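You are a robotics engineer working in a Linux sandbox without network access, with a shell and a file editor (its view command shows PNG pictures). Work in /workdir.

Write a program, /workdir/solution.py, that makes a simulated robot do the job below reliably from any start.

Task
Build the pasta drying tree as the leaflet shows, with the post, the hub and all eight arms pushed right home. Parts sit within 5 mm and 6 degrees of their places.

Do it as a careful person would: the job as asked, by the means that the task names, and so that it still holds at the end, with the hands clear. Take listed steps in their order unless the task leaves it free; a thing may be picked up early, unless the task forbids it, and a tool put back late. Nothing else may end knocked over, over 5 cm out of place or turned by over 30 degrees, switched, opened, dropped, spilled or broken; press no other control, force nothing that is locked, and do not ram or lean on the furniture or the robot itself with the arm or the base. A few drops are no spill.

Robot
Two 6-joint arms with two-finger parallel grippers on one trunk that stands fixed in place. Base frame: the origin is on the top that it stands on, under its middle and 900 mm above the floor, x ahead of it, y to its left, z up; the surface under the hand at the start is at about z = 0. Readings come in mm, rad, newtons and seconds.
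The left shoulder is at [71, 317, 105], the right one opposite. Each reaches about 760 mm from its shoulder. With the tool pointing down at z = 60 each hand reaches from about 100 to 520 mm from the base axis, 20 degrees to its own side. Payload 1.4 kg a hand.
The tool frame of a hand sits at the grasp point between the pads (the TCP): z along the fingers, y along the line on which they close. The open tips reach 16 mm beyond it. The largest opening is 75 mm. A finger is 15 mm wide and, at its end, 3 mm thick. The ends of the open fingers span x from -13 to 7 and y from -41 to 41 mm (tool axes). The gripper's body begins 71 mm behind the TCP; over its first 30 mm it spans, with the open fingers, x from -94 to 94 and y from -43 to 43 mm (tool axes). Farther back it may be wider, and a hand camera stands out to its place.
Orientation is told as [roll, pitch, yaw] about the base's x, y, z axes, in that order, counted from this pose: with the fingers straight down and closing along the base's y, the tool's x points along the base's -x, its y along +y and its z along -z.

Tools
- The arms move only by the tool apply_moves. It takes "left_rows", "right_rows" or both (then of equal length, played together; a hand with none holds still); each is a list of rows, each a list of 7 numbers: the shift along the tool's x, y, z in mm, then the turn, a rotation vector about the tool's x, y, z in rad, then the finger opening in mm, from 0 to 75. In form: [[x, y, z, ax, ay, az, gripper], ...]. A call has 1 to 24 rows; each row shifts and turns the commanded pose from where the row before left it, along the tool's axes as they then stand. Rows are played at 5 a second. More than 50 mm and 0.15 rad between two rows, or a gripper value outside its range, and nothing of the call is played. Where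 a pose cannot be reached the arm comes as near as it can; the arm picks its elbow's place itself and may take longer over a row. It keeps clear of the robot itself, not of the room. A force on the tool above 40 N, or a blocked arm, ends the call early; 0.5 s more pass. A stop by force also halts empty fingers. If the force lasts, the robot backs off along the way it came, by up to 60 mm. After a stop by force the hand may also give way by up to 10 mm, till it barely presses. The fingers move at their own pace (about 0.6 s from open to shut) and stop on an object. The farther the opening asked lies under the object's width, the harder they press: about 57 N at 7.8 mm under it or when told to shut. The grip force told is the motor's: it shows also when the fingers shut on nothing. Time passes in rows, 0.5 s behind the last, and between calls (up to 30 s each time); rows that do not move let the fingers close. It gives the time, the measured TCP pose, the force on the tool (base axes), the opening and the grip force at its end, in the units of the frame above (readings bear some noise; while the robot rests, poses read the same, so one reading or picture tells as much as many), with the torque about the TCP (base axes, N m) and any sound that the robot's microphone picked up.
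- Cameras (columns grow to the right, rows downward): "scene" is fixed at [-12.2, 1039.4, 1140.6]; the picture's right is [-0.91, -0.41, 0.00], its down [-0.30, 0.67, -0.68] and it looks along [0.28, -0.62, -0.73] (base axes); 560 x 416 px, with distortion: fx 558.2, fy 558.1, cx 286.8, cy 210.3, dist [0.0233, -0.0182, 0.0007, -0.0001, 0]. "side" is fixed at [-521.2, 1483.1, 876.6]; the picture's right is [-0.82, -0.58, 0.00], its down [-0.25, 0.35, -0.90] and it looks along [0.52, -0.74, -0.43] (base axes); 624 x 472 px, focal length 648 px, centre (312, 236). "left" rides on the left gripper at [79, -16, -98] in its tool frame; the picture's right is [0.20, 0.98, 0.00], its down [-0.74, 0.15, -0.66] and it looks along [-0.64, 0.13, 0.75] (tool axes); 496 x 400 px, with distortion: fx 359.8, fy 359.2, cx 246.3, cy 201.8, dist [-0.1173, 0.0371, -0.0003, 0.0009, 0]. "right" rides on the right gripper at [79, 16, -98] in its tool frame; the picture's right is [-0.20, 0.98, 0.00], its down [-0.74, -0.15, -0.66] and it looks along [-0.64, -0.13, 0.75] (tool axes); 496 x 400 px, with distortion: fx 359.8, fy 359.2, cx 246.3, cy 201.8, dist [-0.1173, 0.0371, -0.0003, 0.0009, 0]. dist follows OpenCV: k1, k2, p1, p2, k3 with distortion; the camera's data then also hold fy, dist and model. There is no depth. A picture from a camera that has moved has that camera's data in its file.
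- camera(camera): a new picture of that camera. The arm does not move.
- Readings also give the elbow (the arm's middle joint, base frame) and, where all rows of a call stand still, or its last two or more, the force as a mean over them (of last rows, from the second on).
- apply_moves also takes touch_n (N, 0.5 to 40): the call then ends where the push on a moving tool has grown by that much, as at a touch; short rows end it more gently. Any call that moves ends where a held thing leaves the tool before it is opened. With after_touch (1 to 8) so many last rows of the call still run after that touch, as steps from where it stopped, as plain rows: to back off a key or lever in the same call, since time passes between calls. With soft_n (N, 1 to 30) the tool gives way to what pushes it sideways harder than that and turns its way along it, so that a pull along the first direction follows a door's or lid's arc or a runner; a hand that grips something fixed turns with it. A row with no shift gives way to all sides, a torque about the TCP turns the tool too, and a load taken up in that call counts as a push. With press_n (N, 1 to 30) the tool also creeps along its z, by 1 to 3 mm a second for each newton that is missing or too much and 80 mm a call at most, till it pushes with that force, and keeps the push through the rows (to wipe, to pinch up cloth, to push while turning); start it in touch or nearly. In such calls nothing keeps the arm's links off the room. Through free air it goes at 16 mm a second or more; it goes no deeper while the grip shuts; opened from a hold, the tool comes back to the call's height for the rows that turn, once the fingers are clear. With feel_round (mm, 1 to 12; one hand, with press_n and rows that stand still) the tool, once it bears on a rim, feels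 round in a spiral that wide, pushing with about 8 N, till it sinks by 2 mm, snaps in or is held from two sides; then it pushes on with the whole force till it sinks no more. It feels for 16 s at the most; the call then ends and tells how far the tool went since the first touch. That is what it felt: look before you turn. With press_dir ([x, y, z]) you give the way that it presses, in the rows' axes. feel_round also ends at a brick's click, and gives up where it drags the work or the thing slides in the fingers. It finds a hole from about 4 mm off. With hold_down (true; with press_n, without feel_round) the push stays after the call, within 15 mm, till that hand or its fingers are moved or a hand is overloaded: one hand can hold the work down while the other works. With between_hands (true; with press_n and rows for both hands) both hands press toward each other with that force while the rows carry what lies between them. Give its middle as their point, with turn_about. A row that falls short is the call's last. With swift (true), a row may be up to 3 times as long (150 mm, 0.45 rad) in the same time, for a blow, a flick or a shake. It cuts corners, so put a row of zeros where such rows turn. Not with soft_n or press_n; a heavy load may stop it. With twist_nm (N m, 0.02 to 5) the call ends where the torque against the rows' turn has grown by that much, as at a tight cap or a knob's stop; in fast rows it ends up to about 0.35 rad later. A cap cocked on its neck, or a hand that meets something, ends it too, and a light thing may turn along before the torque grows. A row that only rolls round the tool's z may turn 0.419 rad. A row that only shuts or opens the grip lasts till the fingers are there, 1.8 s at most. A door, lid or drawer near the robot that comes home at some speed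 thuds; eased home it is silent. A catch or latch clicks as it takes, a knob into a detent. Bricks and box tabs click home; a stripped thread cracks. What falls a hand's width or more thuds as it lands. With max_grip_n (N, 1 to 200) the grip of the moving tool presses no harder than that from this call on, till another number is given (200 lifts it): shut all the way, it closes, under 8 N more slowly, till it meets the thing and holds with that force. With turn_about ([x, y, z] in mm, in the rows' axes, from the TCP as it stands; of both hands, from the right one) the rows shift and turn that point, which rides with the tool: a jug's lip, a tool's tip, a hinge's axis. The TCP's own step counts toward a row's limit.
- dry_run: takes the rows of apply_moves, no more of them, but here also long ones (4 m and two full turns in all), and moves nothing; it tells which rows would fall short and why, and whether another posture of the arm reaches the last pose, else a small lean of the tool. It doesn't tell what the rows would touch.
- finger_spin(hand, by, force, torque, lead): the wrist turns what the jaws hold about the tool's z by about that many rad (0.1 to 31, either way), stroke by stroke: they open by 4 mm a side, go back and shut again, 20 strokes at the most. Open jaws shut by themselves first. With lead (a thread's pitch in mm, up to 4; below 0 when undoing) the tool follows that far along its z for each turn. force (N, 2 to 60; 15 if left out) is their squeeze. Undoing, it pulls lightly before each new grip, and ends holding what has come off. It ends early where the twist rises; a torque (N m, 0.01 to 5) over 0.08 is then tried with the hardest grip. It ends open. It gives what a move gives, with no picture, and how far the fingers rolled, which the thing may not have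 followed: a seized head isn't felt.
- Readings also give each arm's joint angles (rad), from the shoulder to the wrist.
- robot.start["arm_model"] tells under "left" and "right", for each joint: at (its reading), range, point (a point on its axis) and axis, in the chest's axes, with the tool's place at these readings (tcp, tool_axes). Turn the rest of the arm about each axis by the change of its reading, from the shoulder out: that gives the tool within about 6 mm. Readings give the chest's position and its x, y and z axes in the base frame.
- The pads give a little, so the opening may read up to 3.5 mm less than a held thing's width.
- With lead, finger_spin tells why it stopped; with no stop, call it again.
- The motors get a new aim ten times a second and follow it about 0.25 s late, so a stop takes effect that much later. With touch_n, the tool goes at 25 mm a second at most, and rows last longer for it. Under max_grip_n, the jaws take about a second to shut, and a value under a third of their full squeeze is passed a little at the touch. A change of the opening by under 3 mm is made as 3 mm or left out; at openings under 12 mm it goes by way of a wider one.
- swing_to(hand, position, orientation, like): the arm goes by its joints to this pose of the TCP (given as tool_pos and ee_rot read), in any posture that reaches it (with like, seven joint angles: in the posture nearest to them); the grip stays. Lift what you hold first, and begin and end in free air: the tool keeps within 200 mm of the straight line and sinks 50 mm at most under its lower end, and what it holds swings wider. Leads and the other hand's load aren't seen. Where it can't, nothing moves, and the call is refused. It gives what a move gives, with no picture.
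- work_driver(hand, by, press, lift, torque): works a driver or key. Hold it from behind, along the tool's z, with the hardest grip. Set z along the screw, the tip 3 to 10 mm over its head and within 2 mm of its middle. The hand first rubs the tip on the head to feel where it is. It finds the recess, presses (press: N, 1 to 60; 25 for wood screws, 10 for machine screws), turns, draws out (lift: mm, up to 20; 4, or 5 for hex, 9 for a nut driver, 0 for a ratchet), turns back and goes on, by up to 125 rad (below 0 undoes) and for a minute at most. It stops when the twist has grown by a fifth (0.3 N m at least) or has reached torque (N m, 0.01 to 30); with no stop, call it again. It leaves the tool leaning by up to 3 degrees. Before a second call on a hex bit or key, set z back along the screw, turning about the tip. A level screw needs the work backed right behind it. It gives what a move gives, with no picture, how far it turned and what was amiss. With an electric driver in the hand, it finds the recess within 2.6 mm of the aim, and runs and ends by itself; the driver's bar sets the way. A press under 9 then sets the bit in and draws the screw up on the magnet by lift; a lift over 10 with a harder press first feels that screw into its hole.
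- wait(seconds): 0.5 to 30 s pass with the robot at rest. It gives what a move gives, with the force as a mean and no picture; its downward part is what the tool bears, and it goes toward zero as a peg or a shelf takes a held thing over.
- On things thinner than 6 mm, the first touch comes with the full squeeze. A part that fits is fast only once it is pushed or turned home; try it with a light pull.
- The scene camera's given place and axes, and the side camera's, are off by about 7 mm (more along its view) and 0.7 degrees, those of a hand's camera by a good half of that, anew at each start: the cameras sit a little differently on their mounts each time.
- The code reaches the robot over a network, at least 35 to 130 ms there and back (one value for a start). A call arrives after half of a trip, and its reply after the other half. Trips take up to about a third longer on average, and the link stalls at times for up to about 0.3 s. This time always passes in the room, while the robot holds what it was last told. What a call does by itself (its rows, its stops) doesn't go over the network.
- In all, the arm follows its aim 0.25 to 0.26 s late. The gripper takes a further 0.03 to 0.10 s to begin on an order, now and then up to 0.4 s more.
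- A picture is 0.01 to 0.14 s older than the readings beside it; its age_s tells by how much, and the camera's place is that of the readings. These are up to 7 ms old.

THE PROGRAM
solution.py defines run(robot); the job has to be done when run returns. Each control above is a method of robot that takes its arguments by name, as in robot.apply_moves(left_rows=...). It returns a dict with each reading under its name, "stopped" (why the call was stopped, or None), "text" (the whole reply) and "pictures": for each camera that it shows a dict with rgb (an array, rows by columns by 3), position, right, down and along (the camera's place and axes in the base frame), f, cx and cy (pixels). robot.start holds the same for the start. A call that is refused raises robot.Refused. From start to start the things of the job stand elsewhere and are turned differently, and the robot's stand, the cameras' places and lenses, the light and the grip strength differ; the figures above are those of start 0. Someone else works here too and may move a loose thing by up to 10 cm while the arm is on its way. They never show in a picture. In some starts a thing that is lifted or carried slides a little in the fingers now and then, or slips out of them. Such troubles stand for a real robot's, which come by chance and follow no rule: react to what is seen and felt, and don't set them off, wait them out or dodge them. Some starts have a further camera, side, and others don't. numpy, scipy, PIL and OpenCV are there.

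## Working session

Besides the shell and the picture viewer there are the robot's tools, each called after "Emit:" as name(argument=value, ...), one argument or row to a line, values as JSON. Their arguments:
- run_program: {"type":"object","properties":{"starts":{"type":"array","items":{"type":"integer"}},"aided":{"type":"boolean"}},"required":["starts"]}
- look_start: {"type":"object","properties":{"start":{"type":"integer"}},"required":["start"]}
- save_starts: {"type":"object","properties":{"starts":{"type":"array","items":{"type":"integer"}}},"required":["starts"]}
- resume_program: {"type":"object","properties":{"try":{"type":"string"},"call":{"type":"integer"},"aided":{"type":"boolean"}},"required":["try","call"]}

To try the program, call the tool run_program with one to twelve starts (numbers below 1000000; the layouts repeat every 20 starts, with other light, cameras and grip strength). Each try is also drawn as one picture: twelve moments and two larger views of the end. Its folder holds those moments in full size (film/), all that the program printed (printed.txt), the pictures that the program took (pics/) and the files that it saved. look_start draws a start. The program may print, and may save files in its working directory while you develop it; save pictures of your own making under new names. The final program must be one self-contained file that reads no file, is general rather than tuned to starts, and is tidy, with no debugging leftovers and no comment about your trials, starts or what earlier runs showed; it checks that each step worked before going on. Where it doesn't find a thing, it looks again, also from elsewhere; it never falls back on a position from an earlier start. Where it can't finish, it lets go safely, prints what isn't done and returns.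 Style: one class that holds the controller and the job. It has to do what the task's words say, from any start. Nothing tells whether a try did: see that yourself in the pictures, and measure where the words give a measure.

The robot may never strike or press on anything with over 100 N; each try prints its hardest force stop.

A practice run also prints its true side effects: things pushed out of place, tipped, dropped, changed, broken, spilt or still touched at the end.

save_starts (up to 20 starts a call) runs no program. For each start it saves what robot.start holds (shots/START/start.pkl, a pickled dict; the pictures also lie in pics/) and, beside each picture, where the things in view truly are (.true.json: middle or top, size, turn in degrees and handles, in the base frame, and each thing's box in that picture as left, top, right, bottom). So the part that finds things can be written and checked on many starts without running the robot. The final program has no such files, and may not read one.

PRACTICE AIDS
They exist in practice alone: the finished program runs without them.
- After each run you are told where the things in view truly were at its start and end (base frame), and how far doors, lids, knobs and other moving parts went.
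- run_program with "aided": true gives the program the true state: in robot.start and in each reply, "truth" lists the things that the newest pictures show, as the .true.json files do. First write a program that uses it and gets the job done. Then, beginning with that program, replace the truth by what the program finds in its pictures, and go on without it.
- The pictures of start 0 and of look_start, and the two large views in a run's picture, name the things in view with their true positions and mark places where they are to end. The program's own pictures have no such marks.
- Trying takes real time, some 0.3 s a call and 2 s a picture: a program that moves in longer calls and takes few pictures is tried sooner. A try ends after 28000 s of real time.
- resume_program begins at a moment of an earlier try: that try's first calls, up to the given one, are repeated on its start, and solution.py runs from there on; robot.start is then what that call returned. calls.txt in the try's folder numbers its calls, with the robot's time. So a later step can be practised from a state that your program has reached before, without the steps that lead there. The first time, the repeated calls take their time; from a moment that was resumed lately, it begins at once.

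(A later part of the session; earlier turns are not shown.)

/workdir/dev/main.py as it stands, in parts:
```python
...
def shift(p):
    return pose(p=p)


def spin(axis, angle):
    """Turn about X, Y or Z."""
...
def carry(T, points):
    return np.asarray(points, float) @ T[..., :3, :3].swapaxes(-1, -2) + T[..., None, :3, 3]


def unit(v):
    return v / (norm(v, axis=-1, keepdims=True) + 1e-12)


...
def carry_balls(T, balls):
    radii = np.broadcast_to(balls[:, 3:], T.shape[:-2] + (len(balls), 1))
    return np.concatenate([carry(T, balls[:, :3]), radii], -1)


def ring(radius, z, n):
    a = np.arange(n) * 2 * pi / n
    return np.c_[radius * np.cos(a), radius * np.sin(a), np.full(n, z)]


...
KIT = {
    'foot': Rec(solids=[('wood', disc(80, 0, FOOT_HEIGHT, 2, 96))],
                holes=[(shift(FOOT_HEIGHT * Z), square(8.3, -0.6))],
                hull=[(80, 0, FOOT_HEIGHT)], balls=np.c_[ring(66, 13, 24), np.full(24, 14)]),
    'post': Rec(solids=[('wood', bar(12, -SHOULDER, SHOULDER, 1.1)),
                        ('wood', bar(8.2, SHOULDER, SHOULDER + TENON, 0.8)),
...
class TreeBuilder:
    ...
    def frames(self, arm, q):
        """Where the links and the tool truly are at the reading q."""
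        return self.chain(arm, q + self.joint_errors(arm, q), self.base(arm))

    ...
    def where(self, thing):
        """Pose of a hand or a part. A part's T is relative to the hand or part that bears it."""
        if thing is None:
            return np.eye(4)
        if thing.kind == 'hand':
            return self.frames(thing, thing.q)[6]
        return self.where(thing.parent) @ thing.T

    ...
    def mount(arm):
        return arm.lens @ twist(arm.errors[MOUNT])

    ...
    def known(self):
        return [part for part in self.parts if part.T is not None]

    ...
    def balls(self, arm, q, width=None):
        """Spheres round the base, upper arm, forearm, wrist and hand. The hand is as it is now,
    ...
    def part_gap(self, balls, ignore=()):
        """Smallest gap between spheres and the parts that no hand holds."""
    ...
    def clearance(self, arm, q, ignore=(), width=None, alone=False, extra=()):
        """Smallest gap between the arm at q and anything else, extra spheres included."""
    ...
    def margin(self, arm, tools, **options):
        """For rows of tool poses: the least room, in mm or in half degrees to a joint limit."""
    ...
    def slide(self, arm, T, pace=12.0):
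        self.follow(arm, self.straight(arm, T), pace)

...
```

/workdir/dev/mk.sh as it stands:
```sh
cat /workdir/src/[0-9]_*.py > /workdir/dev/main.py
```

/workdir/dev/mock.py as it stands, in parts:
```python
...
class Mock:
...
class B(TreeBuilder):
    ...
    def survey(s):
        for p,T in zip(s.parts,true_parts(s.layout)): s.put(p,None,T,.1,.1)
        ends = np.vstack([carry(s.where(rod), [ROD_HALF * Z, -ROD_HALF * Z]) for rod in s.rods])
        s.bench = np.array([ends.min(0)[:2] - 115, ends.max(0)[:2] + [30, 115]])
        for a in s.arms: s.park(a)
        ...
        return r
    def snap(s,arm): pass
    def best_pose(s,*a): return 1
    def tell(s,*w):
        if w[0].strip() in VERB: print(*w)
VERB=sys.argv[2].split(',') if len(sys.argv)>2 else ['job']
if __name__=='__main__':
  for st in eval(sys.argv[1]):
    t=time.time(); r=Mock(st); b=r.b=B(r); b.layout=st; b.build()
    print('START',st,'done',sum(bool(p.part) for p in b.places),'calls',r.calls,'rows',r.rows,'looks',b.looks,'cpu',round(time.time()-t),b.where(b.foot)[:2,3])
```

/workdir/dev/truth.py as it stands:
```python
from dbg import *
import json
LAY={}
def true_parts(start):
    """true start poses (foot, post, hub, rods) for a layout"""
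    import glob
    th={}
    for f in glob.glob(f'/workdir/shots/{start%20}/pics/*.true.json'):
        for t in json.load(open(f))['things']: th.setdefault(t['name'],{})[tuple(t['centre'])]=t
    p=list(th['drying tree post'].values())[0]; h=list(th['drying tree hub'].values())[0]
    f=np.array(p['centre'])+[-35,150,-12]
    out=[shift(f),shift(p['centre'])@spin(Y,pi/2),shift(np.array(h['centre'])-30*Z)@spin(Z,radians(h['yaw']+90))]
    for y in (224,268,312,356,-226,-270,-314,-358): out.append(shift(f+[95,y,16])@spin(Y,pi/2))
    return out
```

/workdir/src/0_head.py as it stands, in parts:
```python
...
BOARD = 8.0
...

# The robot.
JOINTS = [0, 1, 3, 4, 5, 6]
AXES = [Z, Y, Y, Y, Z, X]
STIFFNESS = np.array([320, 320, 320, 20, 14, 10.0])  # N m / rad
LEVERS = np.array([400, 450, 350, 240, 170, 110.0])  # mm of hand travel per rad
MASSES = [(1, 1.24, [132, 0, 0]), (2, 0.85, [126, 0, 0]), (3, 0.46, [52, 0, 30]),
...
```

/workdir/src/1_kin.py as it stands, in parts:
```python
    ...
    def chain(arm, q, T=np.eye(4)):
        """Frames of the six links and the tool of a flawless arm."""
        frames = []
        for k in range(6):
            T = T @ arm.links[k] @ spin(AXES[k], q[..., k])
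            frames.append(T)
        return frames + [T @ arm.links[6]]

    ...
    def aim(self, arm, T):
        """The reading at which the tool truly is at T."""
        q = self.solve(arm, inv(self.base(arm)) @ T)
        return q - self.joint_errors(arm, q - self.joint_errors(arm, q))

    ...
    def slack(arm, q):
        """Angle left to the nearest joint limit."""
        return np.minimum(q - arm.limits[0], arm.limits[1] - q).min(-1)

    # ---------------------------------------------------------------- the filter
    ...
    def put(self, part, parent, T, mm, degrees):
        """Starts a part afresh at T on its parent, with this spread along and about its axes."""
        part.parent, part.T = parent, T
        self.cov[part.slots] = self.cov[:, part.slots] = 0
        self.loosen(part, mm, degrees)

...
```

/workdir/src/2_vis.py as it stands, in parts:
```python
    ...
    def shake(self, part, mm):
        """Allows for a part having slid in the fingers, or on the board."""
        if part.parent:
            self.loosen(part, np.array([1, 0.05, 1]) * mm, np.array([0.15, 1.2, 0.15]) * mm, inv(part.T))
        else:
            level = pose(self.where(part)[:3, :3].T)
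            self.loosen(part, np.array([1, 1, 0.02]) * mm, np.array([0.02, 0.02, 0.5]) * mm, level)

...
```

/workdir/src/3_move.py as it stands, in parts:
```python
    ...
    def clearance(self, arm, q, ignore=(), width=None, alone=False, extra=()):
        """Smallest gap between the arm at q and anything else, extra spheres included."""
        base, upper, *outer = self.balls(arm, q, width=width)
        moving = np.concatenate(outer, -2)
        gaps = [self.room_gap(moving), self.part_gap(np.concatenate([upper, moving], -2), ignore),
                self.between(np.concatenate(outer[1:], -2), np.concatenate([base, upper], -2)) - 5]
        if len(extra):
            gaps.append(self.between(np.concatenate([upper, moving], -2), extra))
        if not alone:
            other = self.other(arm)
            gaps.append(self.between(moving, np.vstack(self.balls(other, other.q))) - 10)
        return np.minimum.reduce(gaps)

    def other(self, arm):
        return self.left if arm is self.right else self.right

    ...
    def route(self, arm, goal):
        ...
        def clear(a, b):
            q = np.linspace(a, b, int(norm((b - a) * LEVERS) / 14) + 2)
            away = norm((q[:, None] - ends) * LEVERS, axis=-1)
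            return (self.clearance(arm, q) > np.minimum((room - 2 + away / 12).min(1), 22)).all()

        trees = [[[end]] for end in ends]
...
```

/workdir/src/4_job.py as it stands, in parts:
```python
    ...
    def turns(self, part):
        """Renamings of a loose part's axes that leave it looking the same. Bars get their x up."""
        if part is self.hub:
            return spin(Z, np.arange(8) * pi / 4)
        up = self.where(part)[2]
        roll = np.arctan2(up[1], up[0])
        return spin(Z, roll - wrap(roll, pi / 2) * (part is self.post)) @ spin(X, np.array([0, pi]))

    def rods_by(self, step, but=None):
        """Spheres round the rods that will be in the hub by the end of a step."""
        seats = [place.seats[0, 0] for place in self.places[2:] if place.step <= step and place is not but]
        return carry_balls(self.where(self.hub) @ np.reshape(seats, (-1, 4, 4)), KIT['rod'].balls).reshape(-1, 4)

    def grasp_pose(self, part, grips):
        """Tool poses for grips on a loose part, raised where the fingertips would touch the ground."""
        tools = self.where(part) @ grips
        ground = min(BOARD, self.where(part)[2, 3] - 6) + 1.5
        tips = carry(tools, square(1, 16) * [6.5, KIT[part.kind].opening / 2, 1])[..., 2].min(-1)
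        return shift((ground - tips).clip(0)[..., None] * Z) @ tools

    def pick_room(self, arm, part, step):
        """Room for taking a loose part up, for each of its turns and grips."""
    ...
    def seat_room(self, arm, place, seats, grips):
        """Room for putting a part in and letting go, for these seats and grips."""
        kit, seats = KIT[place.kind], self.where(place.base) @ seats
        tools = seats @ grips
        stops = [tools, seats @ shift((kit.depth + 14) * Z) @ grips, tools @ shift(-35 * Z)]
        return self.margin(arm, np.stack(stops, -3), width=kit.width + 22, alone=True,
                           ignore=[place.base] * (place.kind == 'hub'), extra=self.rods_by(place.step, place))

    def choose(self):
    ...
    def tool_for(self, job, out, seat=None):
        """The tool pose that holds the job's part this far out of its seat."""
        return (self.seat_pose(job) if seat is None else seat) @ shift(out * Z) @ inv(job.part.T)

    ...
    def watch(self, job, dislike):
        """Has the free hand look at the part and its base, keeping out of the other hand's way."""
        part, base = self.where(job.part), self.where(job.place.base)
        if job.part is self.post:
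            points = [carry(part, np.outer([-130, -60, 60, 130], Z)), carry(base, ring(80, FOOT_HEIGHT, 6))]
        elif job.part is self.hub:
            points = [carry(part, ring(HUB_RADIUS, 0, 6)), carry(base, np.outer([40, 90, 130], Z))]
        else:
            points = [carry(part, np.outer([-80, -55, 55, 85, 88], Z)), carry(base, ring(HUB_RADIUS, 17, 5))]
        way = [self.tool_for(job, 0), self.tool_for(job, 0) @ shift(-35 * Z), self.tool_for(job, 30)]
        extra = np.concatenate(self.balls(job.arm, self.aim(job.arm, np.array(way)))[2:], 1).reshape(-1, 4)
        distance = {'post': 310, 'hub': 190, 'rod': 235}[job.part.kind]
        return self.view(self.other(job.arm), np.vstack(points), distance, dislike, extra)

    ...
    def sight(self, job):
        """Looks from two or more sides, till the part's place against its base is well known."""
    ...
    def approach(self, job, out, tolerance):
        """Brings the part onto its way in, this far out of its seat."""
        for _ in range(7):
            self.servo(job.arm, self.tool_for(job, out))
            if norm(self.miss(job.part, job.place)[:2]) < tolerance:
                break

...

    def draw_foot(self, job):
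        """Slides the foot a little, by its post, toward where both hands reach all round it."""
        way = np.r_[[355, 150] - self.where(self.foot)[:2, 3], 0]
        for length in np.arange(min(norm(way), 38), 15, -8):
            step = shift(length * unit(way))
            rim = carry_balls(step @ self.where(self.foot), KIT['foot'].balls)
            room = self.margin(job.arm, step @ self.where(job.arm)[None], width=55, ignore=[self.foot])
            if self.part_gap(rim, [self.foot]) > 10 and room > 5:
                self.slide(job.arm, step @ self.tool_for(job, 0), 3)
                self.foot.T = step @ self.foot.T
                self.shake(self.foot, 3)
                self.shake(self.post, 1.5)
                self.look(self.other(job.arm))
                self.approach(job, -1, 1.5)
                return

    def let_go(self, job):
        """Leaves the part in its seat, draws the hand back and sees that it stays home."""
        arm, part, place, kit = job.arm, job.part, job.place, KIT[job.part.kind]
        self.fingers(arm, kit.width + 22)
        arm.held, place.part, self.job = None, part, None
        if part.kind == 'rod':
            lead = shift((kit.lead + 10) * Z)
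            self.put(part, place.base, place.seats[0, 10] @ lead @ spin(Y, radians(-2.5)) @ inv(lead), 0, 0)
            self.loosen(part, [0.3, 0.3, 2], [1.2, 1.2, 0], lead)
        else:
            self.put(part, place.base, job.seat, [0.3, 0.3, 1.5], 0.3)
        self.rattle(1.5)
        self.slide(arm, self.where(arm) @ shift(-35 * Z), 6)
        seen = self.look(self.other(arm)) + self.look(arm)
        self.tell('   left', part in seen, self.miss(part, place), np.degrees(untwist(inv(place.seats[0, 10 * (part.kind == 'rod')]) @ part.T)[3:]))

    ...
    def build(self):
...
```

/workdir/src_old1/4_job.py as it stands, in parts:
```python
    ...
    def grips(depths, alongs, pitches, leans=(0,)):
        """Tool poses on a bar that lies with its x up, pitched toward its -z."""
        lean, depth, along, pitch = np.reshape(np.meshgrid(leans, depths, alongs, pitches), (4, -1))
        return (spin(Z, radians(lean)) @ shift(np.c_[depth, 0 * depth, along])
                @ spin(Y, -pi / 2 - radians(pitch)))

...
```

```bash
cd /workdir; cat > dev/draw.py <<'E'
from truth import *
def draw(b,f='/workdir/tmp/m.png',extra=None,qs=None):
    ims=[]
    sets=[(np.vstack(b.balls(a,a.q if qs is None else qs[k])),c) for k,(a,c) in enumerate(zip(b.arms,[(255,0,0),(0,0,255)]))]
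    sets+=[(carry_balls(b.where(p),KIT[p.kind].balls),(0,140,0)) for p in b.known()]
    if extra is not None: sets.append((extra,(200,200,200)))
    for (i,j,o) in ((1,0,(650,650)),(0,2,(0,650)),(1,2,(650,650))):
        im=np.full((700,1000 if i else 700,3),255,np.uint8)
        for B,c in sets[::-1]:
            for p in B:
                u=(o[0]-p[i]) if i else p[i]+100
                cv2.circle(im,(int(u),int(o[1]-p[j])),int(p[3]),c,1)
        ims.append(im)
    cv2.imwrite(f,cv2.resize(np.hstack(ims),None,fx=.62,fy=.62,interpolation=cv2.INTER_AREA))
E
cat > dev/st9.py <<'E'
import sys; sys.argv=['x','[]']
from mock import *
from draw import draw
class Stop(Exception): pass
class C(B):
    def viewpoint(s,arm,points,distance,dislike,extra):
        q=super().viewpoint(arm,points,distance,dislike,extra)
        if q is None:
            s.dbg=(arm,points,distance,extra); raise Stop
        return q
r=Mock(8); b=r.b=C(r); b.layout=8
try: b.build()
except Stop: pass
arm,points,distance,extra=b.dbg
draw(b,extra=extra)
print(np.degrees(arm.limits), np.degrees(b.right.q), b.where(b.foot)[:3,3])
q=b.rng.uniform(*arm.limits+[[.08],[-.08]],(600000,6))
E=b.frames(arm,q)[6]@b.mount(arm); c=carry(inv(E),[points.mean(0)])[:,0]
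ok=(c[:,2]>120)&(c[:,2]<450)&(abs(c[:,0])<.45*c[:,2])&(c[:,1]<.1*c[:,2])&(c[:,1]>-.45*c[:,2])
q,E,c=q[ok][:3000],E[ok][:3000],c[ok][:3000]; print(ok.sum())
cl=np.concatenate([b.clearance(arm,q[k:k+100],extra=extra) for k in range(0,len(q),100)])
cl0=np.concatenate([b.clearance(arm,q[k:k+100]) for k in range(0,len(q),100)])
print([(t,(cl>t).sum(),(cl0>t).sum()) for t in (5,10,15,22)])
for k in np.argsort(-cl)[:12]: print(np.degrees(q[k]).round(),cl[k].round(),cl0[k].round(),unit(points.mean(0)-E[k,:3,3]),c[k].round())
E
cd dev; OMP_NUM_THREADS=1 python st9.py
```

```text
job post 1 [310. 120.  20.] place 0 right [ 6.5  0.  30. ] [-0.92  0.   -0.38] -0.9238795325112867 19.10650242128238
job hub 2 [404. 416.   8.] place 1 left [ 0.  0. 53.] [ 0.81  0.11 -0.57] -0.8191520442889917 29.400118169483058
job rod 7 [370.  44.  24.] place 6 right [  5.   0. -12.] [-0.97  0.   -0.26] 0.9659258262890683 18.869739966890357
[[-173.   -177.99    8.    -74.26  -88.   -118.  ]
 [ 148.     28.01  161.26  101.74   88.    118.  ]] [ 73.73 -62.14  34.38  69.14   2.44  85.01] [296.08 238.38   8.  ]
476
[(5, np.int64(37), np.int64(37)), (10, np.int64(34), np.int64(34)), (15, np.int64(30), np.int64(30)), (22, np.int64(25), np.int64(25))]
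[ -39. -170.   81.   95.   29.   89.] 99.0 99.0 [ 0.56 -0.78 -0.27] [-108.    6.  332.]
[ -42. -171.   75.   92.   27.  101.] 94.0 94.0 [ 0.54 -0.77 -0.33] [-150.   -4.  348.]
[ -54. -172.   91.   89.   42.   69.] 82.0 82.0 [ 0.47 -0.87 -0.15] [-119.   15.  279.]
[ -50. -149.   73.   96.   16.   84.] 66.0 66.0 [ 0.35 -0.76 -0.55] [-92. -68. 227.]
[ -30. -163.   87.   94.   17.  107.] 64.0 64.0 [ 0.51 -0.74 -0.45] [-34.  -4. 288.]
[ -39. -157.   82.   89.   22.   86.] 62.0 62.0 [ 0.46 -0.77 -0.44] [-105.  -17.  259.]
[ -49. -170.   76.   94.    4.  -83.] 61.0 61.0 [ 0.92 -0.2  -0.35] [103. -37. 326.]
[ -52. -166.   87.   86.   13.   91.] 57.0 57.0 [ 0.38 -0.82 -0.42] [-91. -76. 220.]
[ -90. -161.   84.   94.   36.   85.] 56.0 56.0 [ 0.08 -0.86 -0.51] [-79. -51. 199.]
[ -46. -170.   97.   75.   26.   98.] 55.0 55.0 [ 0.42 -0.82 -0.4 ] [-104.    5.  249.]
[ -59. -165.   79.   93.   19.  -82.] 46.0 46.0 [ 0.89 -0.16 -0.42] [ 85. -60. 267.]
[ -35. -149.   63.   92.   -0.  -99.] 42.0 42.0 [ 0.75  0.03 -0.67] [136.  14. 317.]
```

View /workdir/tmp/m.png

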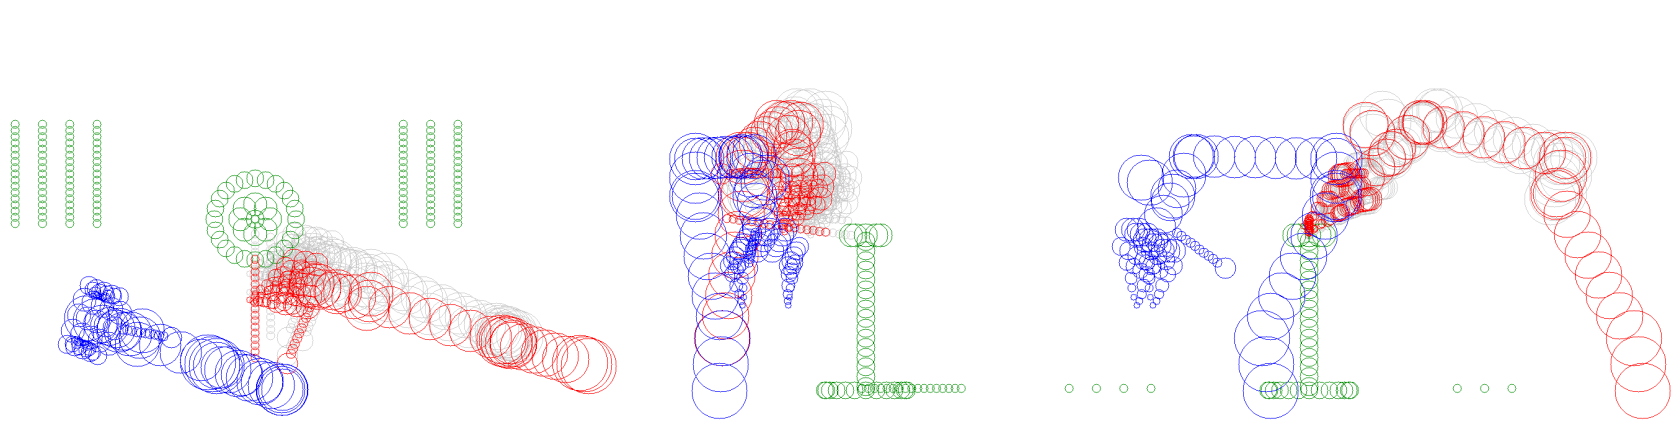

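View /workdir/runs/022_start1/film.png

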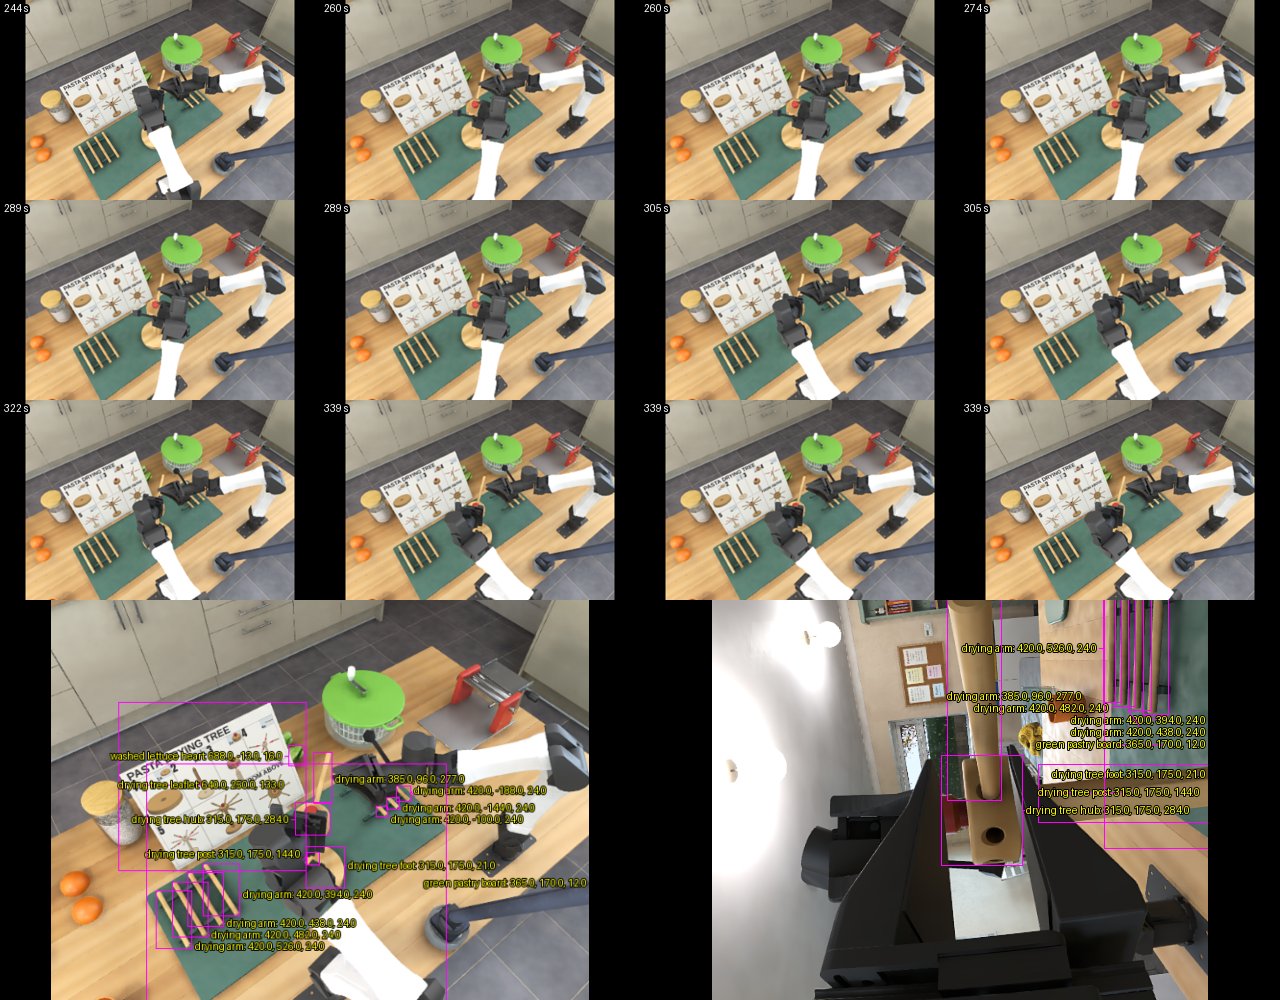

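```bash
cd /workdir; python - <<'E'
f='src/3_move.py'; s=open(f).read()
s=s.replace("""        if len(extra):
            gaps.append""","""        if len(extra):
            gaps.append""")
open(f,'w').write(s)
f='src/1_kin.py'; s=open(f).read()
s=s.replace('''        """Angle left to the nearest joint limit."""
        return np.minimum(q - arm.limits[0], arm.limits[1] - q).min(-1)
''','''        """Angle left to the nearest joint limit. The wrist also keeps ahead of the base's axis."""
        lengths = [link[0, 3] for link in arm.links[1:5]]
        ahead = lengths[0] + np.cos(np.cumsum(q[..., 1:4], -1)) @ lengths[1:]
        return np.minimum(np.minimum(q - arm.limits[0], arm.limits[1] - q).min(-1), (ahead - 30) / 300)
''')
open(f,'w').write(s)
f='src/3_move.py'; s=open(f).read()
s=s.replace("""            return (self.clearance(arm, q) > np.minimum((room - 2 + away / 12).min(1), 22)).all()
""","""            return (self.slack(arm, q).min() >= min(self.slack(arm, ends).min(), 0.05) - 1e-6
                    and (self.clearance(arm, q) > np.minimum((room - 2 + away / 12).min(1), 22)).all())
""")
open(f,'w').write(s)
E
sh dev/mk.sh
cat > dev/st10.py <<'E'
import sys; A=sys.argv[1:]; sys.argv=['x','[]']
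from mock import *
r=Mock(8); b=r.b=B(r); b.layout=8; b.survey()
for p in b.rods: p.T=None
b.bench[1,0]=600
g=KIT['rod'].grips
def views(arm,points,extra,N=400000):
    q=b.rng.uniform(*arm.limits+[[.08],[-.08]],(N,6)); q[:,0]=b.rng.uniform(-1.6,1.6,N); q[:,1]=b.rng.uniform(-2.9,-.3,N)
    q=q[b.slack(arm,q)>.08]
    E=b.chain(arm,q)[6]@b.mount(arm); c=carry(inv(E),[points.mean(0)])[:,0]
    ok=(c[:,2]>150)&(c[:,2]<380)&(abs(c[:,0])<.4*c[:,2])&(c[:,1]<.05*c[:,2])&(c[:,1]>-.42*c[:,2])
    q,E,c=q[ok][:400],E[ok][:400],c[ok][:400]
    if not len(q): return np.zeros((0,3))
    cl=np.concatenate([b.clearance(arm,q[k:k+100],extra=extra) for k in range(0,len(q),100)])
    return unit(points.mean(0)-E[cl>20,:3,3])
for xy in eval(A[0]):
    b.put(b.foot,None,shift([*xy[:2],8])@spin(Z,radians(xy[2] if len(xy)>2 else 0)),.1,.1); b.put(b.post,b.foot,b.places[0].seats[0,0],.1,.1); b.put(b.hub,b.post,b.places[1].seats[0,0],.1,.1)
    out=[]
    for k,pl in enumerate(b.places[2:]):
        R=np.array([b.seat_room(a,pl,pl.seats,g[:,None,None]) for a in b.arms])
        s='%d:'%(k*45)
        for i,a in enumerate(b.arms):
            m=R[i].max()
            if m>3:
                gi,_,si=np.unravel_index(R[i].argmax(),R[i].shape)
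                P=b.where(b.hub)@pl.seats[0,si]@shift(44*Z)
                a.q=b.aim(a,P@g[gi]); a.width=12
                pts=np.vstack([carry(P,np.outer([-80,-55,55,85,88],Z)),carry(b.where(b.hub),ring(40,17,5))])
                v=views(b.other(a),pts,b.rods_by(pl.step),150000)
                s+=' %s%d/%d'%(a.name[0],m,len(v)); a.width=75; a.q=a.goal
        out.append(s)
    print(xy,' | '.join(out))
E
cd dev; export OMP_NUM_THREADS=1; (python st10.py "[(296,238),(320,255),(334,233),(340,185),(355,150)]" > ../tmp/a.txt &  python st10.py "[(355,200),(380,200),(380,170),(380,130),(330,130)]" > ../tmp/b.txt; wait); cat ../tmp/a.txt ../tmp/b.txt
```

```text
(296, 238) 0: l16/142 r40/34 | 45: l26/93 | 90: l41/98 | 135: | 180: r37/0 | 225: l17/155 r41/2 | 270: l32/91 r61/26 | 315: l7/114 r55/28
(320, 255) 0: l8/159 r29/68 | 45: l26/73 | 90: l48/110 | 135: l14/88 | 180: r40/0 | 225: l20/173 r46/4 | 270: l33/66 r64/37 | 315: l9/109 r43/41
(334, 233) 0: l16/151 r26/88 | 45: l26/75 | 90: l50/106 | 135: l16/82 | 180: l7/171 r47/0 | 225: l27/121 r44/15 | 270: l37/35 r66/45 | 315: l10/99 r41/32
(340, 185) 0: l19/130 r32/112 | 45: l26/57 | 90: l51/97 | 135: l18/87 | 180: l22/147 r55/4 | 225: l28/142 r39/15 | 270: l33/40 r82/75 | 315: l12/106 r51/48
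(355, 150) 0: l26/127 r24/131 | 45: l28/56 | 90: l58/93 r6/4 | 135: l24/71 r7/0 | 180: l34/162 r55/37 | 225: l28/111 r42/45 | 270: l38/14 r82/106 | 315: l7/91 r50/75
(355, 200) 0: l16/135 r25/115 | 45: l26/71 | 90: l57/102 | 135: l21/87 | 180: l27/158 r58/8 | 225: l34/152 r42/40 | 270: l40/26 r82/85 | 315: l9/96 r39/52
(380, 200) 0: l16/114 r17/130 | 45: l26/62 | 90: l64/100 | 135: l27/85 r4/8 | 180: l34/168 r61/25 | 225: l41/112 r42/55 | 270: l48/17 r82/104 | 315: l7/94 r35/64
(380, 170) 0: l26/118 r21/139 | 45: l28/55 | 90: l66/71 | 135: l29/81 | 180: l37/138 r63/45 | 225: l37/113 r42/73 | 270: l41/17 r82/118 | 315: l5/93 r39/55
(380, 130) 0: l26/116 r19/169 | 45: l28/37 | 90: l67/82 r9/8 | 135: l30/69 r11/4 | 180: l43/155 r58/116 | 225: l34/99 r42/79 | 270: l41/6 r82/123 | 315: l3/88 r39/83
(330, 130) 0: l31/117 r26/120 | 45: l28/54 | 90: l49/104 | 135: l18/66 r7/0 | 180: l33/153 r41/35 | 225: l30/136 r42/37 | 270: l32/35 r80/101 | 315: l7/75 r55/67
```

```bash
cd /workdir; python - <<'E'
f='src/4_job.py'; s=open(f).read()
old=s[s.index("    def draw_foot"):s.index("    def let_go")]
new='''    def draw_foot(self, job):
        """Slides the foot, by its post, to where both hands can reach and see all round it."""
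        foot = self.where(self.foot)
        ways = np.c_[np.mgrid[-40:101:10, -90:91:10].reshape(2, -1).T, np.zeros(285)]
        for way in ways[np.argsort(norm(foot[:3, 3] + ways - WORKPLACE, axis=1))]:
            if norm(way) < 15:
                return
            steps = shift(np.outer([0.2, 0.4, 0.6, 0.8, 1], way))
            rims = carry_balls(steps @ foot, KIT['foot'].balls)
            if (self.part_gap(rims, [self.foot]).min() > min(self.part_gap(rims[0], [self.foot]) - 1, 35)
                    and self.part_gap(rims[-1], [self.foot]) > 15 and rims[-1, :, 0].max() < self.bench[1, 0] - 40
                    and self.margin(job.arm, steps @ self.where(job.arm), width=55, ignore=[self.foot]) > 8):
                break
        self.slide(job.arm, shift(way) @ self.tool_for(job, 0), 3)
        self.foot.T = shift(way) @ self.foot.T
        self.shake(self.foot, 4)
        self.shake(self.post, 1.5)

'''
s=s.replace(old,new)
s=s.replace('''        return self.margin(arm, np.stack(stops, -3), width=kit.width + 22, alone=True,
                           ignore=[place.base] * (place.kind == 'hub'), extra=self.rods_by(place.step, place))
''','''        room = self.margin(arm, np.stack(stops, -3), width=kit.width + 22, alone=True,
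                           ignore=[place.base] * (place.kind == 'hub'), extra=self.rods_by(place.step, place))
        watcher = norm((seats - self.other(arm).links[0])[0, 0, :2, 3])
        return np.minimum(room, max(watcher / 2 - 110, 5))
''')
s=s.replace('''        if job.part is self.post:
            self.draw_foot(job)
''','''        if job.part is self.post:
            self.draw_foot(job)
            self.sight(job)
            self.approach(job, -1, 1.5)
''')
open(f,'w').write(s)
f='src/0_head.py'; s=open(f).read()
s=s.replace("""# The robot.
""","""# The robot.
WORKPLACE = np.array([365, 175, BOARD])  # where both hands reach and see all round the tree
""").replace("STIFFNESS = np.array([320, 320, 320, 20, 14, 10.0])  # N m / rad\n","")
open(f,'w').write(s)
E
grep -n STIFFNESS src/*; sh dev/mk.sh; export OMP_NUM_THREADS=1; (python dev/mock.py "[8,1]" job,view > tmp/a.txt 2>&1 & python dev/mock.py "[3,0]" job,view > tmp/b.txt 2>&1; wait); cat tmp/a.txt tmp/b.txt | grep -v "^  *view.*[0-9] $" | cut -c1-150 | head -70
```

```text
job post 1 [310. 120.  20.] place 0 right [ 6.5  0.  30. ] [-0.92  0.   -0.38] -0.9238795325112867 6.810650242128238
Traceback (most recent call last):
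  File "/workdir/dev/mock.py", line 43, in <module>
    t=time.time(); r=Mock(st); b=r.b=B(r); b.layout=st; b.build()
                                                        ~~~~~~~^^
  File "/workdir/dev/main.py", line 1354, in build
    self.advance()
    ~~~~~~~~~~~~^^
  File "/workdir/dev/main.py", line 1332, in advance
    self.insert(job)
    ~~~~~~~~~~~^^^^^
  File "/workdir/dev/main.py", line 1260, in insert
    self.hover(job, depth + 22)
    ~~~~~~~~~~^^^^^^^^^^^^^^^^^
  File "/workdir/dev/main.py", line 1171, in hover
    room = self.seat_room(job.arm, job.place, seats, inv(job.part.T))
  File "/workdir/dev/main.py", line 1072, in seat_room
    watcher = norm((seats - self.other(arm).links[0])[0, 0, :2, 3])
                   ~~~~~~~~~~~~~~~~~~~~~~~~~~~~~~~~~~^^^^^^^^^^^^^
IndexError: too many indices for array: array is 3-dimensional, but 4 were indexed
job post 1 [360. 120.  20.] place 0 right [ 6.5  0.  30. ] [-0.87  0.   -0.5 ] -0.8660254037844387 14.991901769485562
Traceback (most recent call last):
  File "/workdir/dev/mock.py", line 43, in <module>
    t=time.time(); r=Mock(st); b=r.b=B(r); b.layout=st; b.build()
                                                        ~~~~~~~^^
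  File "/workdir/dev/main.py", line 1354, in build
    self.advance()
    ~~~~~~~~~~~~^^
  File "/workdir/dev/main.py", line 1332, in advance
    self.insert(job)
    ~~~~~~~~~~~^^^^^
  File "/workdir/dev/main.py", line 1260, in insert
    self.hover(job, depth + 22)
    ~~~~~~~~~~^^^^^^^^^^^^^^^^^
  File "/workdir/dev/main.py", line 1171, in hover
    room = self.seat_room(job.arm, job.place, seats, inv(job.part.T))
  File "/workdir/dev/main.py", line 1072, in seat_room
    watcher = norm((seats - self.other(arm).links[0])[0, 0, :2, 3])
                   ~~~~~~~~~~~~~~~~~~~~~~~~~~~~~~~~~~^^^^^^^^^^^^^
IndexError: too many indices for array: array is 3-dimensional, but 4 were indexed
```

```bash
cd /workdir; python - <<'E'
f='src/4_job.py'; s=open(f).read()
s=s.replace('''        room = self.margin(arm, np.stack(stops, -3), width=kit.width + 22, alone=True,
                           ignore=[place.base] * (place.kind == 'hub'), extra=self.rods_by(place.step, place))
        watcher = norm((seats - self.other(arm).links[0])[0, 0, :2, 3])
        return np.minimum(room, max(watcher / 2 - 110, 5))
''','''        room = self.margin(arm, np.stack(stops, -3), width=kit.width + 22, alone=True,
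                           ignore=[place.base] * (place.kind == 'hub'), extra=self.rods_by(place.step, place))
        if place.kind == 'rod':  # close to its own shoulder, the other hand can hardly watch
            room = np.minimum(room, (norm((seats - self.other(arm).links[0])[..., :2, 3], axis=-1) / 2 - 110).clip(5))
        return room
''')
open(f,'w').write(s)
E
sh dev/mk.sh; export OMP_NUM_THREADS=1; (python dev/mock.py "[8,1]" job,view > tmp/a.txt 2>&1 & python dev/mock.py "[3,0]" job,view > tmp/b.txt 2>&1; wait); cat tmp/a.txt tmp/b.txt | grep -v "^  *view.*[0-9] $" | cut -c1-150 | head -70
```

```text
job post 1 [310. 120.  20.] place 0 right [ 6.5  0.  30. ] [-0.92  0.   -0.38] -0.9238795325112867 19.10650242128238
job hub 2 [404. 416.   8.] place 1 left [ 0.  0. 53.] [ 0.77  0.   -0.64] -0.766044443118978 38.50639617450109
job rod 7 [370.  44.  24.] place 8 right [ 5.  0. 36.] [-0.71  0.   -0.71] 0.7071067811865476 23.721516014571286
job rod 8 [370.   0.  24.] place 6 left [5. 0. 0.] [-0.71  0.   -0.71] 0.7071067811865476 22.298707026134025
job rod 4 [370. 538.  24.] place 2 left [ 5.  0. 36.] [-0.92  0.    0.38] -0.9238795325112867 18.529112181029927
job rod 5 [370. 582.  24.] place 4 left [5. 0. 0.] [-0.79  0.   -0.61] 0.7933533402912352 21.958008193006524
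job rod 9 [370. -44.  24.] place 7 right [ 5.  0. 36.] [-0.71  0.   -0.71] 0.7071067811865476 23.12752272331597
job rod 10 [370. -88.  24.] place 9 right [ 5.  0. 36.] [-0.92  0.    0.38] -0.9238795325112867 15.6102026041601
job rod 3 [370. 494.  24.] place 3 left [ 5.  0. 36.] [-0.97  0.    0.26] -0.9659258262890683 18.97467948803616
job rod 6 [370. 626.  24.] place 5 left [5. 0. 0.] [-0.71  0.   -0.71] 0.7071067811865476 21.954505472644104
START 8 done 10 calls 243 rows 2187 looks 124 cpu 75 [365. 180.]
job post 1 [360.  20.  20.] place 0 left [  6.5   0.  -30. ] [-0.79  0.   -0.61] 0.7933533402912352 19.01791581928653
job hub 2 [485. 276.   8.] place 1 left [ 0.  0. 53.] [ 0.77  0.   -0.64] -0.766044443118978 39.45187578897459
job rod 4 [420. 438.  24.] place 4 left [  5.   0. -12.] [-0.71  0.   -0.71] 0.7071067811865476 22.01673202543364
job rod 5 [420. 482.  24.] place 6 left [  5.   0. -12.] [-0.71  0.   -0.71] 0.7071067811865476 22.819496105478613
job rod 9 [ 420. -144.   24.] place 8 right [ 5.  0. 36.] [-0.71  0.   -0.71] 0.7071067811865476 23.721511071301215
job rod 10 [ 420. -188.   24.] place 2 right [ 5.  0. 24.] [-0.97  0.   -0.26] 0.9659258262890683 19.045620753987578
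job rod 3 [420. 394.  24.] place 5 left [ 5.  0. 36.] [-0.71  0.   -0.71] 0.7071067811865476 20.021300133267967
job rod 7 [420. -56.  24.] place 9 right [ 5.  0. 36.] [-0.97  0.    0.26] -0.9659258262890683 18.12192201644031
job rod 8 [ 420. -100.   24.] place 7 right [ 5.  0. 36.] [-0.71  0.   -0.71] 0.7071067811865476 23.721495369475946
job rod 6 [420. 526.  24.] place 3 left [ 5.  0. 12.] [-0.97  0.    0.26] -0.9659258262890683 18.328970712703295
START 1 done 10 calls 247 rows 2208 looks 124 cpu 71 [365. 170.]
job post 1 [360. 120.  20.] place 0 right [ 6.5  0.  30. ] [-0.92  0.   -0.38] -0.9238795325112867 15.74236411806658
job hub 2 [387. 424.   8.] place 1 left [ 0.  0. 53.] [ 0.77  0.   -0.64] -0.766044443118978 38.47426229236872
job rod 7 [420.  44.  24.] place 4 left [ 5.  0. 24.] [-1.  0.  0.] 1.0 2.849841640961491
job rod 8 [420.   0.  24.] place 6 left [ 5.  0. 36.] [-0.71  0.   -0.71] 0.7071067811865476 15.979237997682272
job rod 4 [420. 538.  24.] place 8 left [  5.   0. -12.] [-0.97  0.    0.26] -0.9659258262890683 19.154499956098476
job rod 5 [420. 582.  24.] place 2 left [ 5.  0. 36.] [-0.92  0.    0.38] -0.9238795325112867 18.529084824409047
job rod 9 [420. -44.  24.] place 9 right [ 5.  0. 36.] [-0.92  0.    0.38] -0.9238795325112867 15.610224620839126
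job rod 10 [420. -88.  24.] place 7 right [ 5.  0. 36.] [-0.71  0.   -0.71] 0.7071067811865476 22.96200527941492
job rod 3 [420. 494.  24.] place 3 left [ 5.  0. 36.] [-0.97  0.    0.26] -0.9659258262890683 18.974691528632974
job rod 6 [420. 626.  24.] place 5 left [5. 0. 0.] [-0.71  0.   -0.71] 0.7071067811865476 21.954474966373624
START 3 done 10 calls 253 rows 2401 looks 124 cpu 95 [365. 180.]
job post 1 [360.  70.  20.] place 0 left [  6.5   0.  -30. ] [-0.79  0.   -0.61] 0.7933533402912352 14.376703733482298
job hub 2 [440. 365.   8.] place 1 left [ 0.  0. 53.] [ 0.77  0.   -0.64] -0.766044443118978 39.249719668135384
job rod 7 [420.  -6.  24.] place 6 left [ 5.  0. 36.] [-0.71  0.   -0.71] 0.7071067811865476 13.876154632408353
job rod 9 [420. -94.  24.] place 8 right [ 5.  0. 36.] [-0.71  0.   -0.71] 0.7071067811865476 22.813977241841236
job rod 4 [420. 488.  24.] place 2 left [  5.   0. -12.] [-0.97  0.    0.26] -0.9659258262890683 18.98207310761405
job rod 6 [420. 576.  24.] place 4 left [  5.   0. -12.] [-0.71  0.   -0.71] 0.7071067811865476 22.012316783320262
Setback: no clear way for the right arm.
job rod 8 [420. -50.  24.] place 9 right [ 5.  0. 24.] [-0.97  0.    0.26] -0.9659258262890683 16.011013025063423
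Setback: no clear way for the left arm.
job rod 3 [420. 444.  24.] place 3 left [ 5.  0. 36.] [-0.97  0.    0.26] -0.9659258262890683 18.974703400955725
job rod 10 [ 420. -138.   24.] place 7 right [ 5.  0. 36.] [-0.71  0.   -0.71] 0.7071067811865476 23.721523091244258
job rod 5 [420. 532.  24.] place 5 left [ 5.  0. 12.] [-0.71  0.   -0.71] 0.7071067811865476 22.003644024584972
START 0 done 10 calls 253 rows 2342 looks 126 cpu 98 [365. 170.]
```

```bash
cd /workdir; python - <<'E'
f='src/4_job.py'; s=open(f).read()
s=s.replace('''        ways = np.c_[np.mgrid[-40:101:10, -90:91:10].reshape(2, -1).T, np.zeros(285)]
''','''        ways = np.c_[np.mgrid[-40:101:10, -70:31:10].reshape(2, -1).T, np.zeros(165)]
''')
open(f,'w').write(s)
f='src/0_head.py'; s=open(f).read()
s=s.replace("[365, 175, BOARD]","[365, 195, BOARD]")
open(f,'w').write(s)
f='dev/mock.py'; s=open(f).read()
s=s.replace("    def snap(s,arm): pass\n","""    def snap(s,arm): pass
    def route(s,arm,goal):
        t=time.time()
        try: return super().route(arm,goal)
        except RuntimeError:
            print('NOWAY',arm.name,np.degrees(arm.goal).round(),np.degrees(goal).round(),s.clearance(arm,np.array([arm.goal,goal])),s.slack(arm,np.array([arm.goal,goal])),[f.name for f in traceback.extract_stack()[-5:-1]])
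            from draw import draw; draw(s,extra=np.vstack(s.balls(arm,goal))); raise
        finally:
            if time.time()-t>2: print('   slow route',round(time.time()-t))
""")
open(f,'w').write(s)
E
sh dev/mk.sh; export OMP_NUM_THREADS=1; (python dev/mock.py "[2,9]" job,view > tmp/a.txt 2>&1 & python dev/mock.py "[3,0]" job,view > tmp/b.txt 2>&1; wait); cat tmp/a.txt tmp/b.txt | grep -v "^  *view.*[0-9] $" | sed -E 's/(\.[0-9]{2})[0-9]+/\1/g' | cut -c1-190 | head -70
```

```text
job post 1 [360.  70.  20.] place 0 left [  6.5   0.  -30. ] [-0.79  0.   -0.61] 0.79 14.50
job hub 2 [440. 365.   8.] place 1 left [ 0.  0. 53.] [ 0.77  0.   -0.64] -0.76 36.42
job rod 7 [420.  -6.  24.] place 6 left [ 5.  0. 24.] [-0.71  0.   -0.71] 0.70 19.71
job rod 9 [420. -94.  24.] place 8 right [ 5.  0. 36.] [-0.71  0.   -0.71] 0.70 23.72
   slow route 4
job rod 4 [420. 488.  24.] place 4 left [  5.   0. -12.] [-0.79  0.   -0.61] 0.79 21.88
   slow route 4
job rod 6 [420. 576.  24.] place 2 left [ 5.  0. 36.] [-0.92  0.    0.38] -0.92 18.52
job rod 8 [420. -50.  24.] place 9 right [ 5.  0. 24.] [-0.97  0.    0.26] -0.96 16.01
   slow route 4
job rod 3 [420. 444.  24.] place 5 left [5. 0. 0.] [-0.71  0.   -0.71] 0.70 21.95
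job rod 10 [ 420. -138.   24.] place 7 right [ 5.  0. 36.] [-0.71  0.   -0.71] 0.70 23.26
job rod 5 [420. 532.  24.] place 3 left [ 5.  0. 12.] [-0.97  0.    0.26] -0.96 18.32
   slow route 4
START 2 done 10 calls 248 rows 2304 looks 124 cpu 82 [365. 190.]
job post 1 [310. 120.  20.] place 0 right [ 6.5  0.  30. ] [-0.92  0.   -0.38] -0.92 19.10
   slow route 2
job hub 2 [390. 415.   8.] place 1 left [ 0.  0. 53.] [ 0.76  0.1  -0.64] -0.76 35.59
job rod 7 [370.  44.  24.] place 8 right [ 5.  0. 36.] [-0.71  0.   -0.71] 0.70 23.72
job rod 8 [370.   0.  24.] place 6 left [  5.   0. -12.] [-0.71  0.   -0.71] 0.70 22.55
job rod 4 [370. 538.  24.] place 2 left [ 5.  0. 36.] [-0.92  0.    0.38] -0.92 18.52
job rod 5 [370. 582.  24.] place 4 left [  5.   0. -12.] [-0.79  0.   -0.61] 0.79 21.46
job rod 9 [370. -44.  24.] place 7 right [ 5.  0. 36.] [-0.71  0.   -0.71] 0.70 22.96
job rod 10 [370. -88.  24.] place 9 right [ 5.  0. 36.] [-0.92  0.    0.38] -0.92 15.61
job rod 3 [370. 494.  24.] place 3 left [ 5.  0. 36.] [-0.97  0.    0.26] -0.96 18.97
   slow route 7
job rod 6 [370. 626.  24.] place 5 left [5. 0. 0.] [-0.71  0.   -0.71] 0.70 21.95
   slow route 6
   slow route 4
   slow route 3
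START 9 done 10 calls 247 rows 2243 looks 124 cpu 91 [365. 200.]
job post 1 [360. 120.  20.] place 0 right [ 6.5  0.  30. ] [-0.92  0.   -0.38] -0.92 15.74
job hub 2 [387. 424.   8.] place 1 left [ 0.  0. 53.] [ 0.76  0.1  -0.64] -0.76 35.60
job rod 7 [420.  44.  24.] place 4 left [ 5.  0. 24.] [-1.  0.  0.] 1.0 2.84
job rod 8 [420.   0.  24.] place 6 left [ 5.  0. 24.] [-0.71  0.   -0.71] 0.70 19.07
job rod 3 [420. 494.  24.] place 8 left [ 5.  0. 36.] [-0.97  0.    0.26] -0.96 19.57
job rod 5 [420. 582.  24.] place 2 left [ 5.  0. 36.] [-0.92  0.    0.38] -0.92 18.52
job rod 9 [420. -44.  24.] place 9 right [ 5.  0. 36.] [-0.92  0.    0.38] -0.92 15.61
job rod 10 [420. -88.  24.] place 7 right [ 5.  0. 36.] [-0.71  0.   -0.71] 0.70 22.95
   slow route 3
job rod 4 [420. 538.  24.] place 3 left [ 5.  0. 12.] [-0.97  0.    0.26] -0.96 18.32
NOWAY right [ 31. -68.  41.  54.  46. -74.] [ 76. -64. 104. -50. -41.  24.] [24.58 24.16] [0.57 0.43] ['watch', 'view', 'view', 'go']
   slow route 13
Setback: no clear way for the right arm.
job rod 6 [420. 626.  24.] place 5 left [5. 0. 0.] [-0.71  0.   -0.71] 0.70 21.95
NOWAY right [ -70. -120.  105.   75.    0.    0.] [ 64. -75. 131. -67.  17.  44.] [-7.23 36.69] [0.46 0.12] ['watch', 'view', 'view', 'go']
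   slow route 12
Setback: no clear way for the right arm.
START 3 done 10 calls 259 rows 2430 looks 126 cpu 100 [365. 200.]
job post 1 [360.  70.  20.] place 0 left [  6.5   0.  -30. ] [-0.79  0.   -0.61] 0.79 14.37
job hub 2 [440. 365.   8.] place 1 left [ 0.  0. 53.] [ 0.77  0.   -0.64] -0.76 36.37
job rod 7 [420.  -6.  24.] place 6 left [ 5.  0. 24.] [-0.71  0.   -0.71] 0.70 19.82
job rod 9 [420. -94.  24.] place 8 right [ 5.  0. 36.] [-0.71  0.   -0.71] 0.70 23.72
   slow route 5
job rod 4 [420. 488.  24.] place 4 left [  5.   0. -12.] [-0.79  0.   -0.61] 0.79 21.88
   slow route 4
job rod 6 [420. 576.  24.] place 2 left [ 5.  0. 36.] [-0.92  0.    0.38] -0.92 18.52
job rod 8 [420. -50.  24.] place 9 right [ 5.  0. 24.] [-0.97  0.    0.26] -0.96 16.01
   slow route 4
   slow route 3
job rod 3 [420. 444.  24.] place 5 left [5. 0. 0.] [-0.71  0.   -0.71] 0.70 21.95
job rod 10 [ 420. -138.   24.] place 7 right [ 5.  0. 36.] [-0.71  0.   -0.71] 0.70 23.26
job rod 5 [420. 532.  24.] place 3 left [ 5.  0. 12.] [-0.97  0.    0.26] -0.96 18.32
NOWAY right [ 48. -65.  29.  65.  18. -62.] [ 27. -55.  41.  45.  54. -96.] [26.34 22.61] [0.37 0.39] ['watch', 'view', 'view', 'go']
   slow route 14
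Setback: no clear way for the right arm.
   slow route 2
   slow route 7
START 0 done 10 calls 256 rows 2398 looks 126 cpu 117 [365. 190.]
```

```bash
cd /workdir/dev; cat > st11.py <<'E'
import sys; A=sys.argv[1:]; sys.argv=['x','[]']
from mock import *
from draw import draw
r=Mock(3); b=r.b=B(r); b.layout=3; b.survey()
b.put(b.foot,None,shift([365,200,8]),.1,.1); b.put(b.post,b.foot,b.places[0].seats[0,0],.1,.1); b.put(b.hub,b.post,b.places[1].seats[0,0],.1,.1)
for p in b.rods:
    print(p.name,b.where(p)[:2,3],[[b.pick_room(a,p,s).max().round(1) for a in b.arms] for s in (3,4,5)])
p=b.rods[4]; a=b.right
R=b.pick_room(a,p,3); t,g=np.unravel_index(R.argmax(),R.shape)
T=b.grasp_pose(p,b.turns(p)[t]@KIT['rod'].grips[g]); print(T, np.degrees(b.aim(a,T)))
a.q=b.aim(a,T); a.width=42
draw(b,extra=b.rods_by(4))
E
python st11.py
```

```text
rod 3 [420. 494.] [[np.float64(17.7), np.float64(-16.4)], [np.float64(17.7), np.float64(-16.4)], [np.float64(17.7), np.float64(-16.4)]]
rod 4 [420. 538.] [[np.float64(17.7), np.float64(-16.4)], [np.float64(17.7), np.float64(-16.4)], [np.float64(17.7), np.float64(-16.4)]]
rod 5 [420. 582.] [[np.float64(17.7), np.float64(-16.4)], [np.float64(17.7), np.float64(-16.4)], [np.float64(17.7), np.float64(-16.4)]]
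rod 6 [420. 626.] [[np.float64(17.7), np.float64(-16.4)], [np.float64(17.7), np.float64(-16.4)], [np.float64(17.7), np.float64(-16.4)]]
rod 7 [420.  44.] [[np.float64(17.7), np.float64(17.7)], [np.float64(-0.1), np.float64(-4.4)], [np.float64(-0.1), np.float64(-8.2)]]
rod 8 [420.   0.] [[np.float64(17.7), np.float64(17.7)], [np.float64(17.7), np.float64(14.9)], [np.float64(-1.4), np.float64(2.9)]]
rod 9 [420. -44.] [[np.float64(17.7), np.float64(17.7)], [np.float64(6.5), np.float64(15.3)], [np.float64(-7.7), np.float64(15.3)]]
rod 10 [420. -88.] [[np.float64(17.7), np.float64(17.7)], [np.float64(15.3), np.float64(17.7)], [np.float64(-0.6), np.float64(17.7)]]
[[ -0.71   0.     0.71 384.  ]
 [  0.     1.    -0.    44.  ]
 [ -0.71  -0.    -0.71  29.  ]
 [  0.     0.     0.     1.  ]] [ 55.33 -61.5   82.81  38.03 -35.97  45.71]
```

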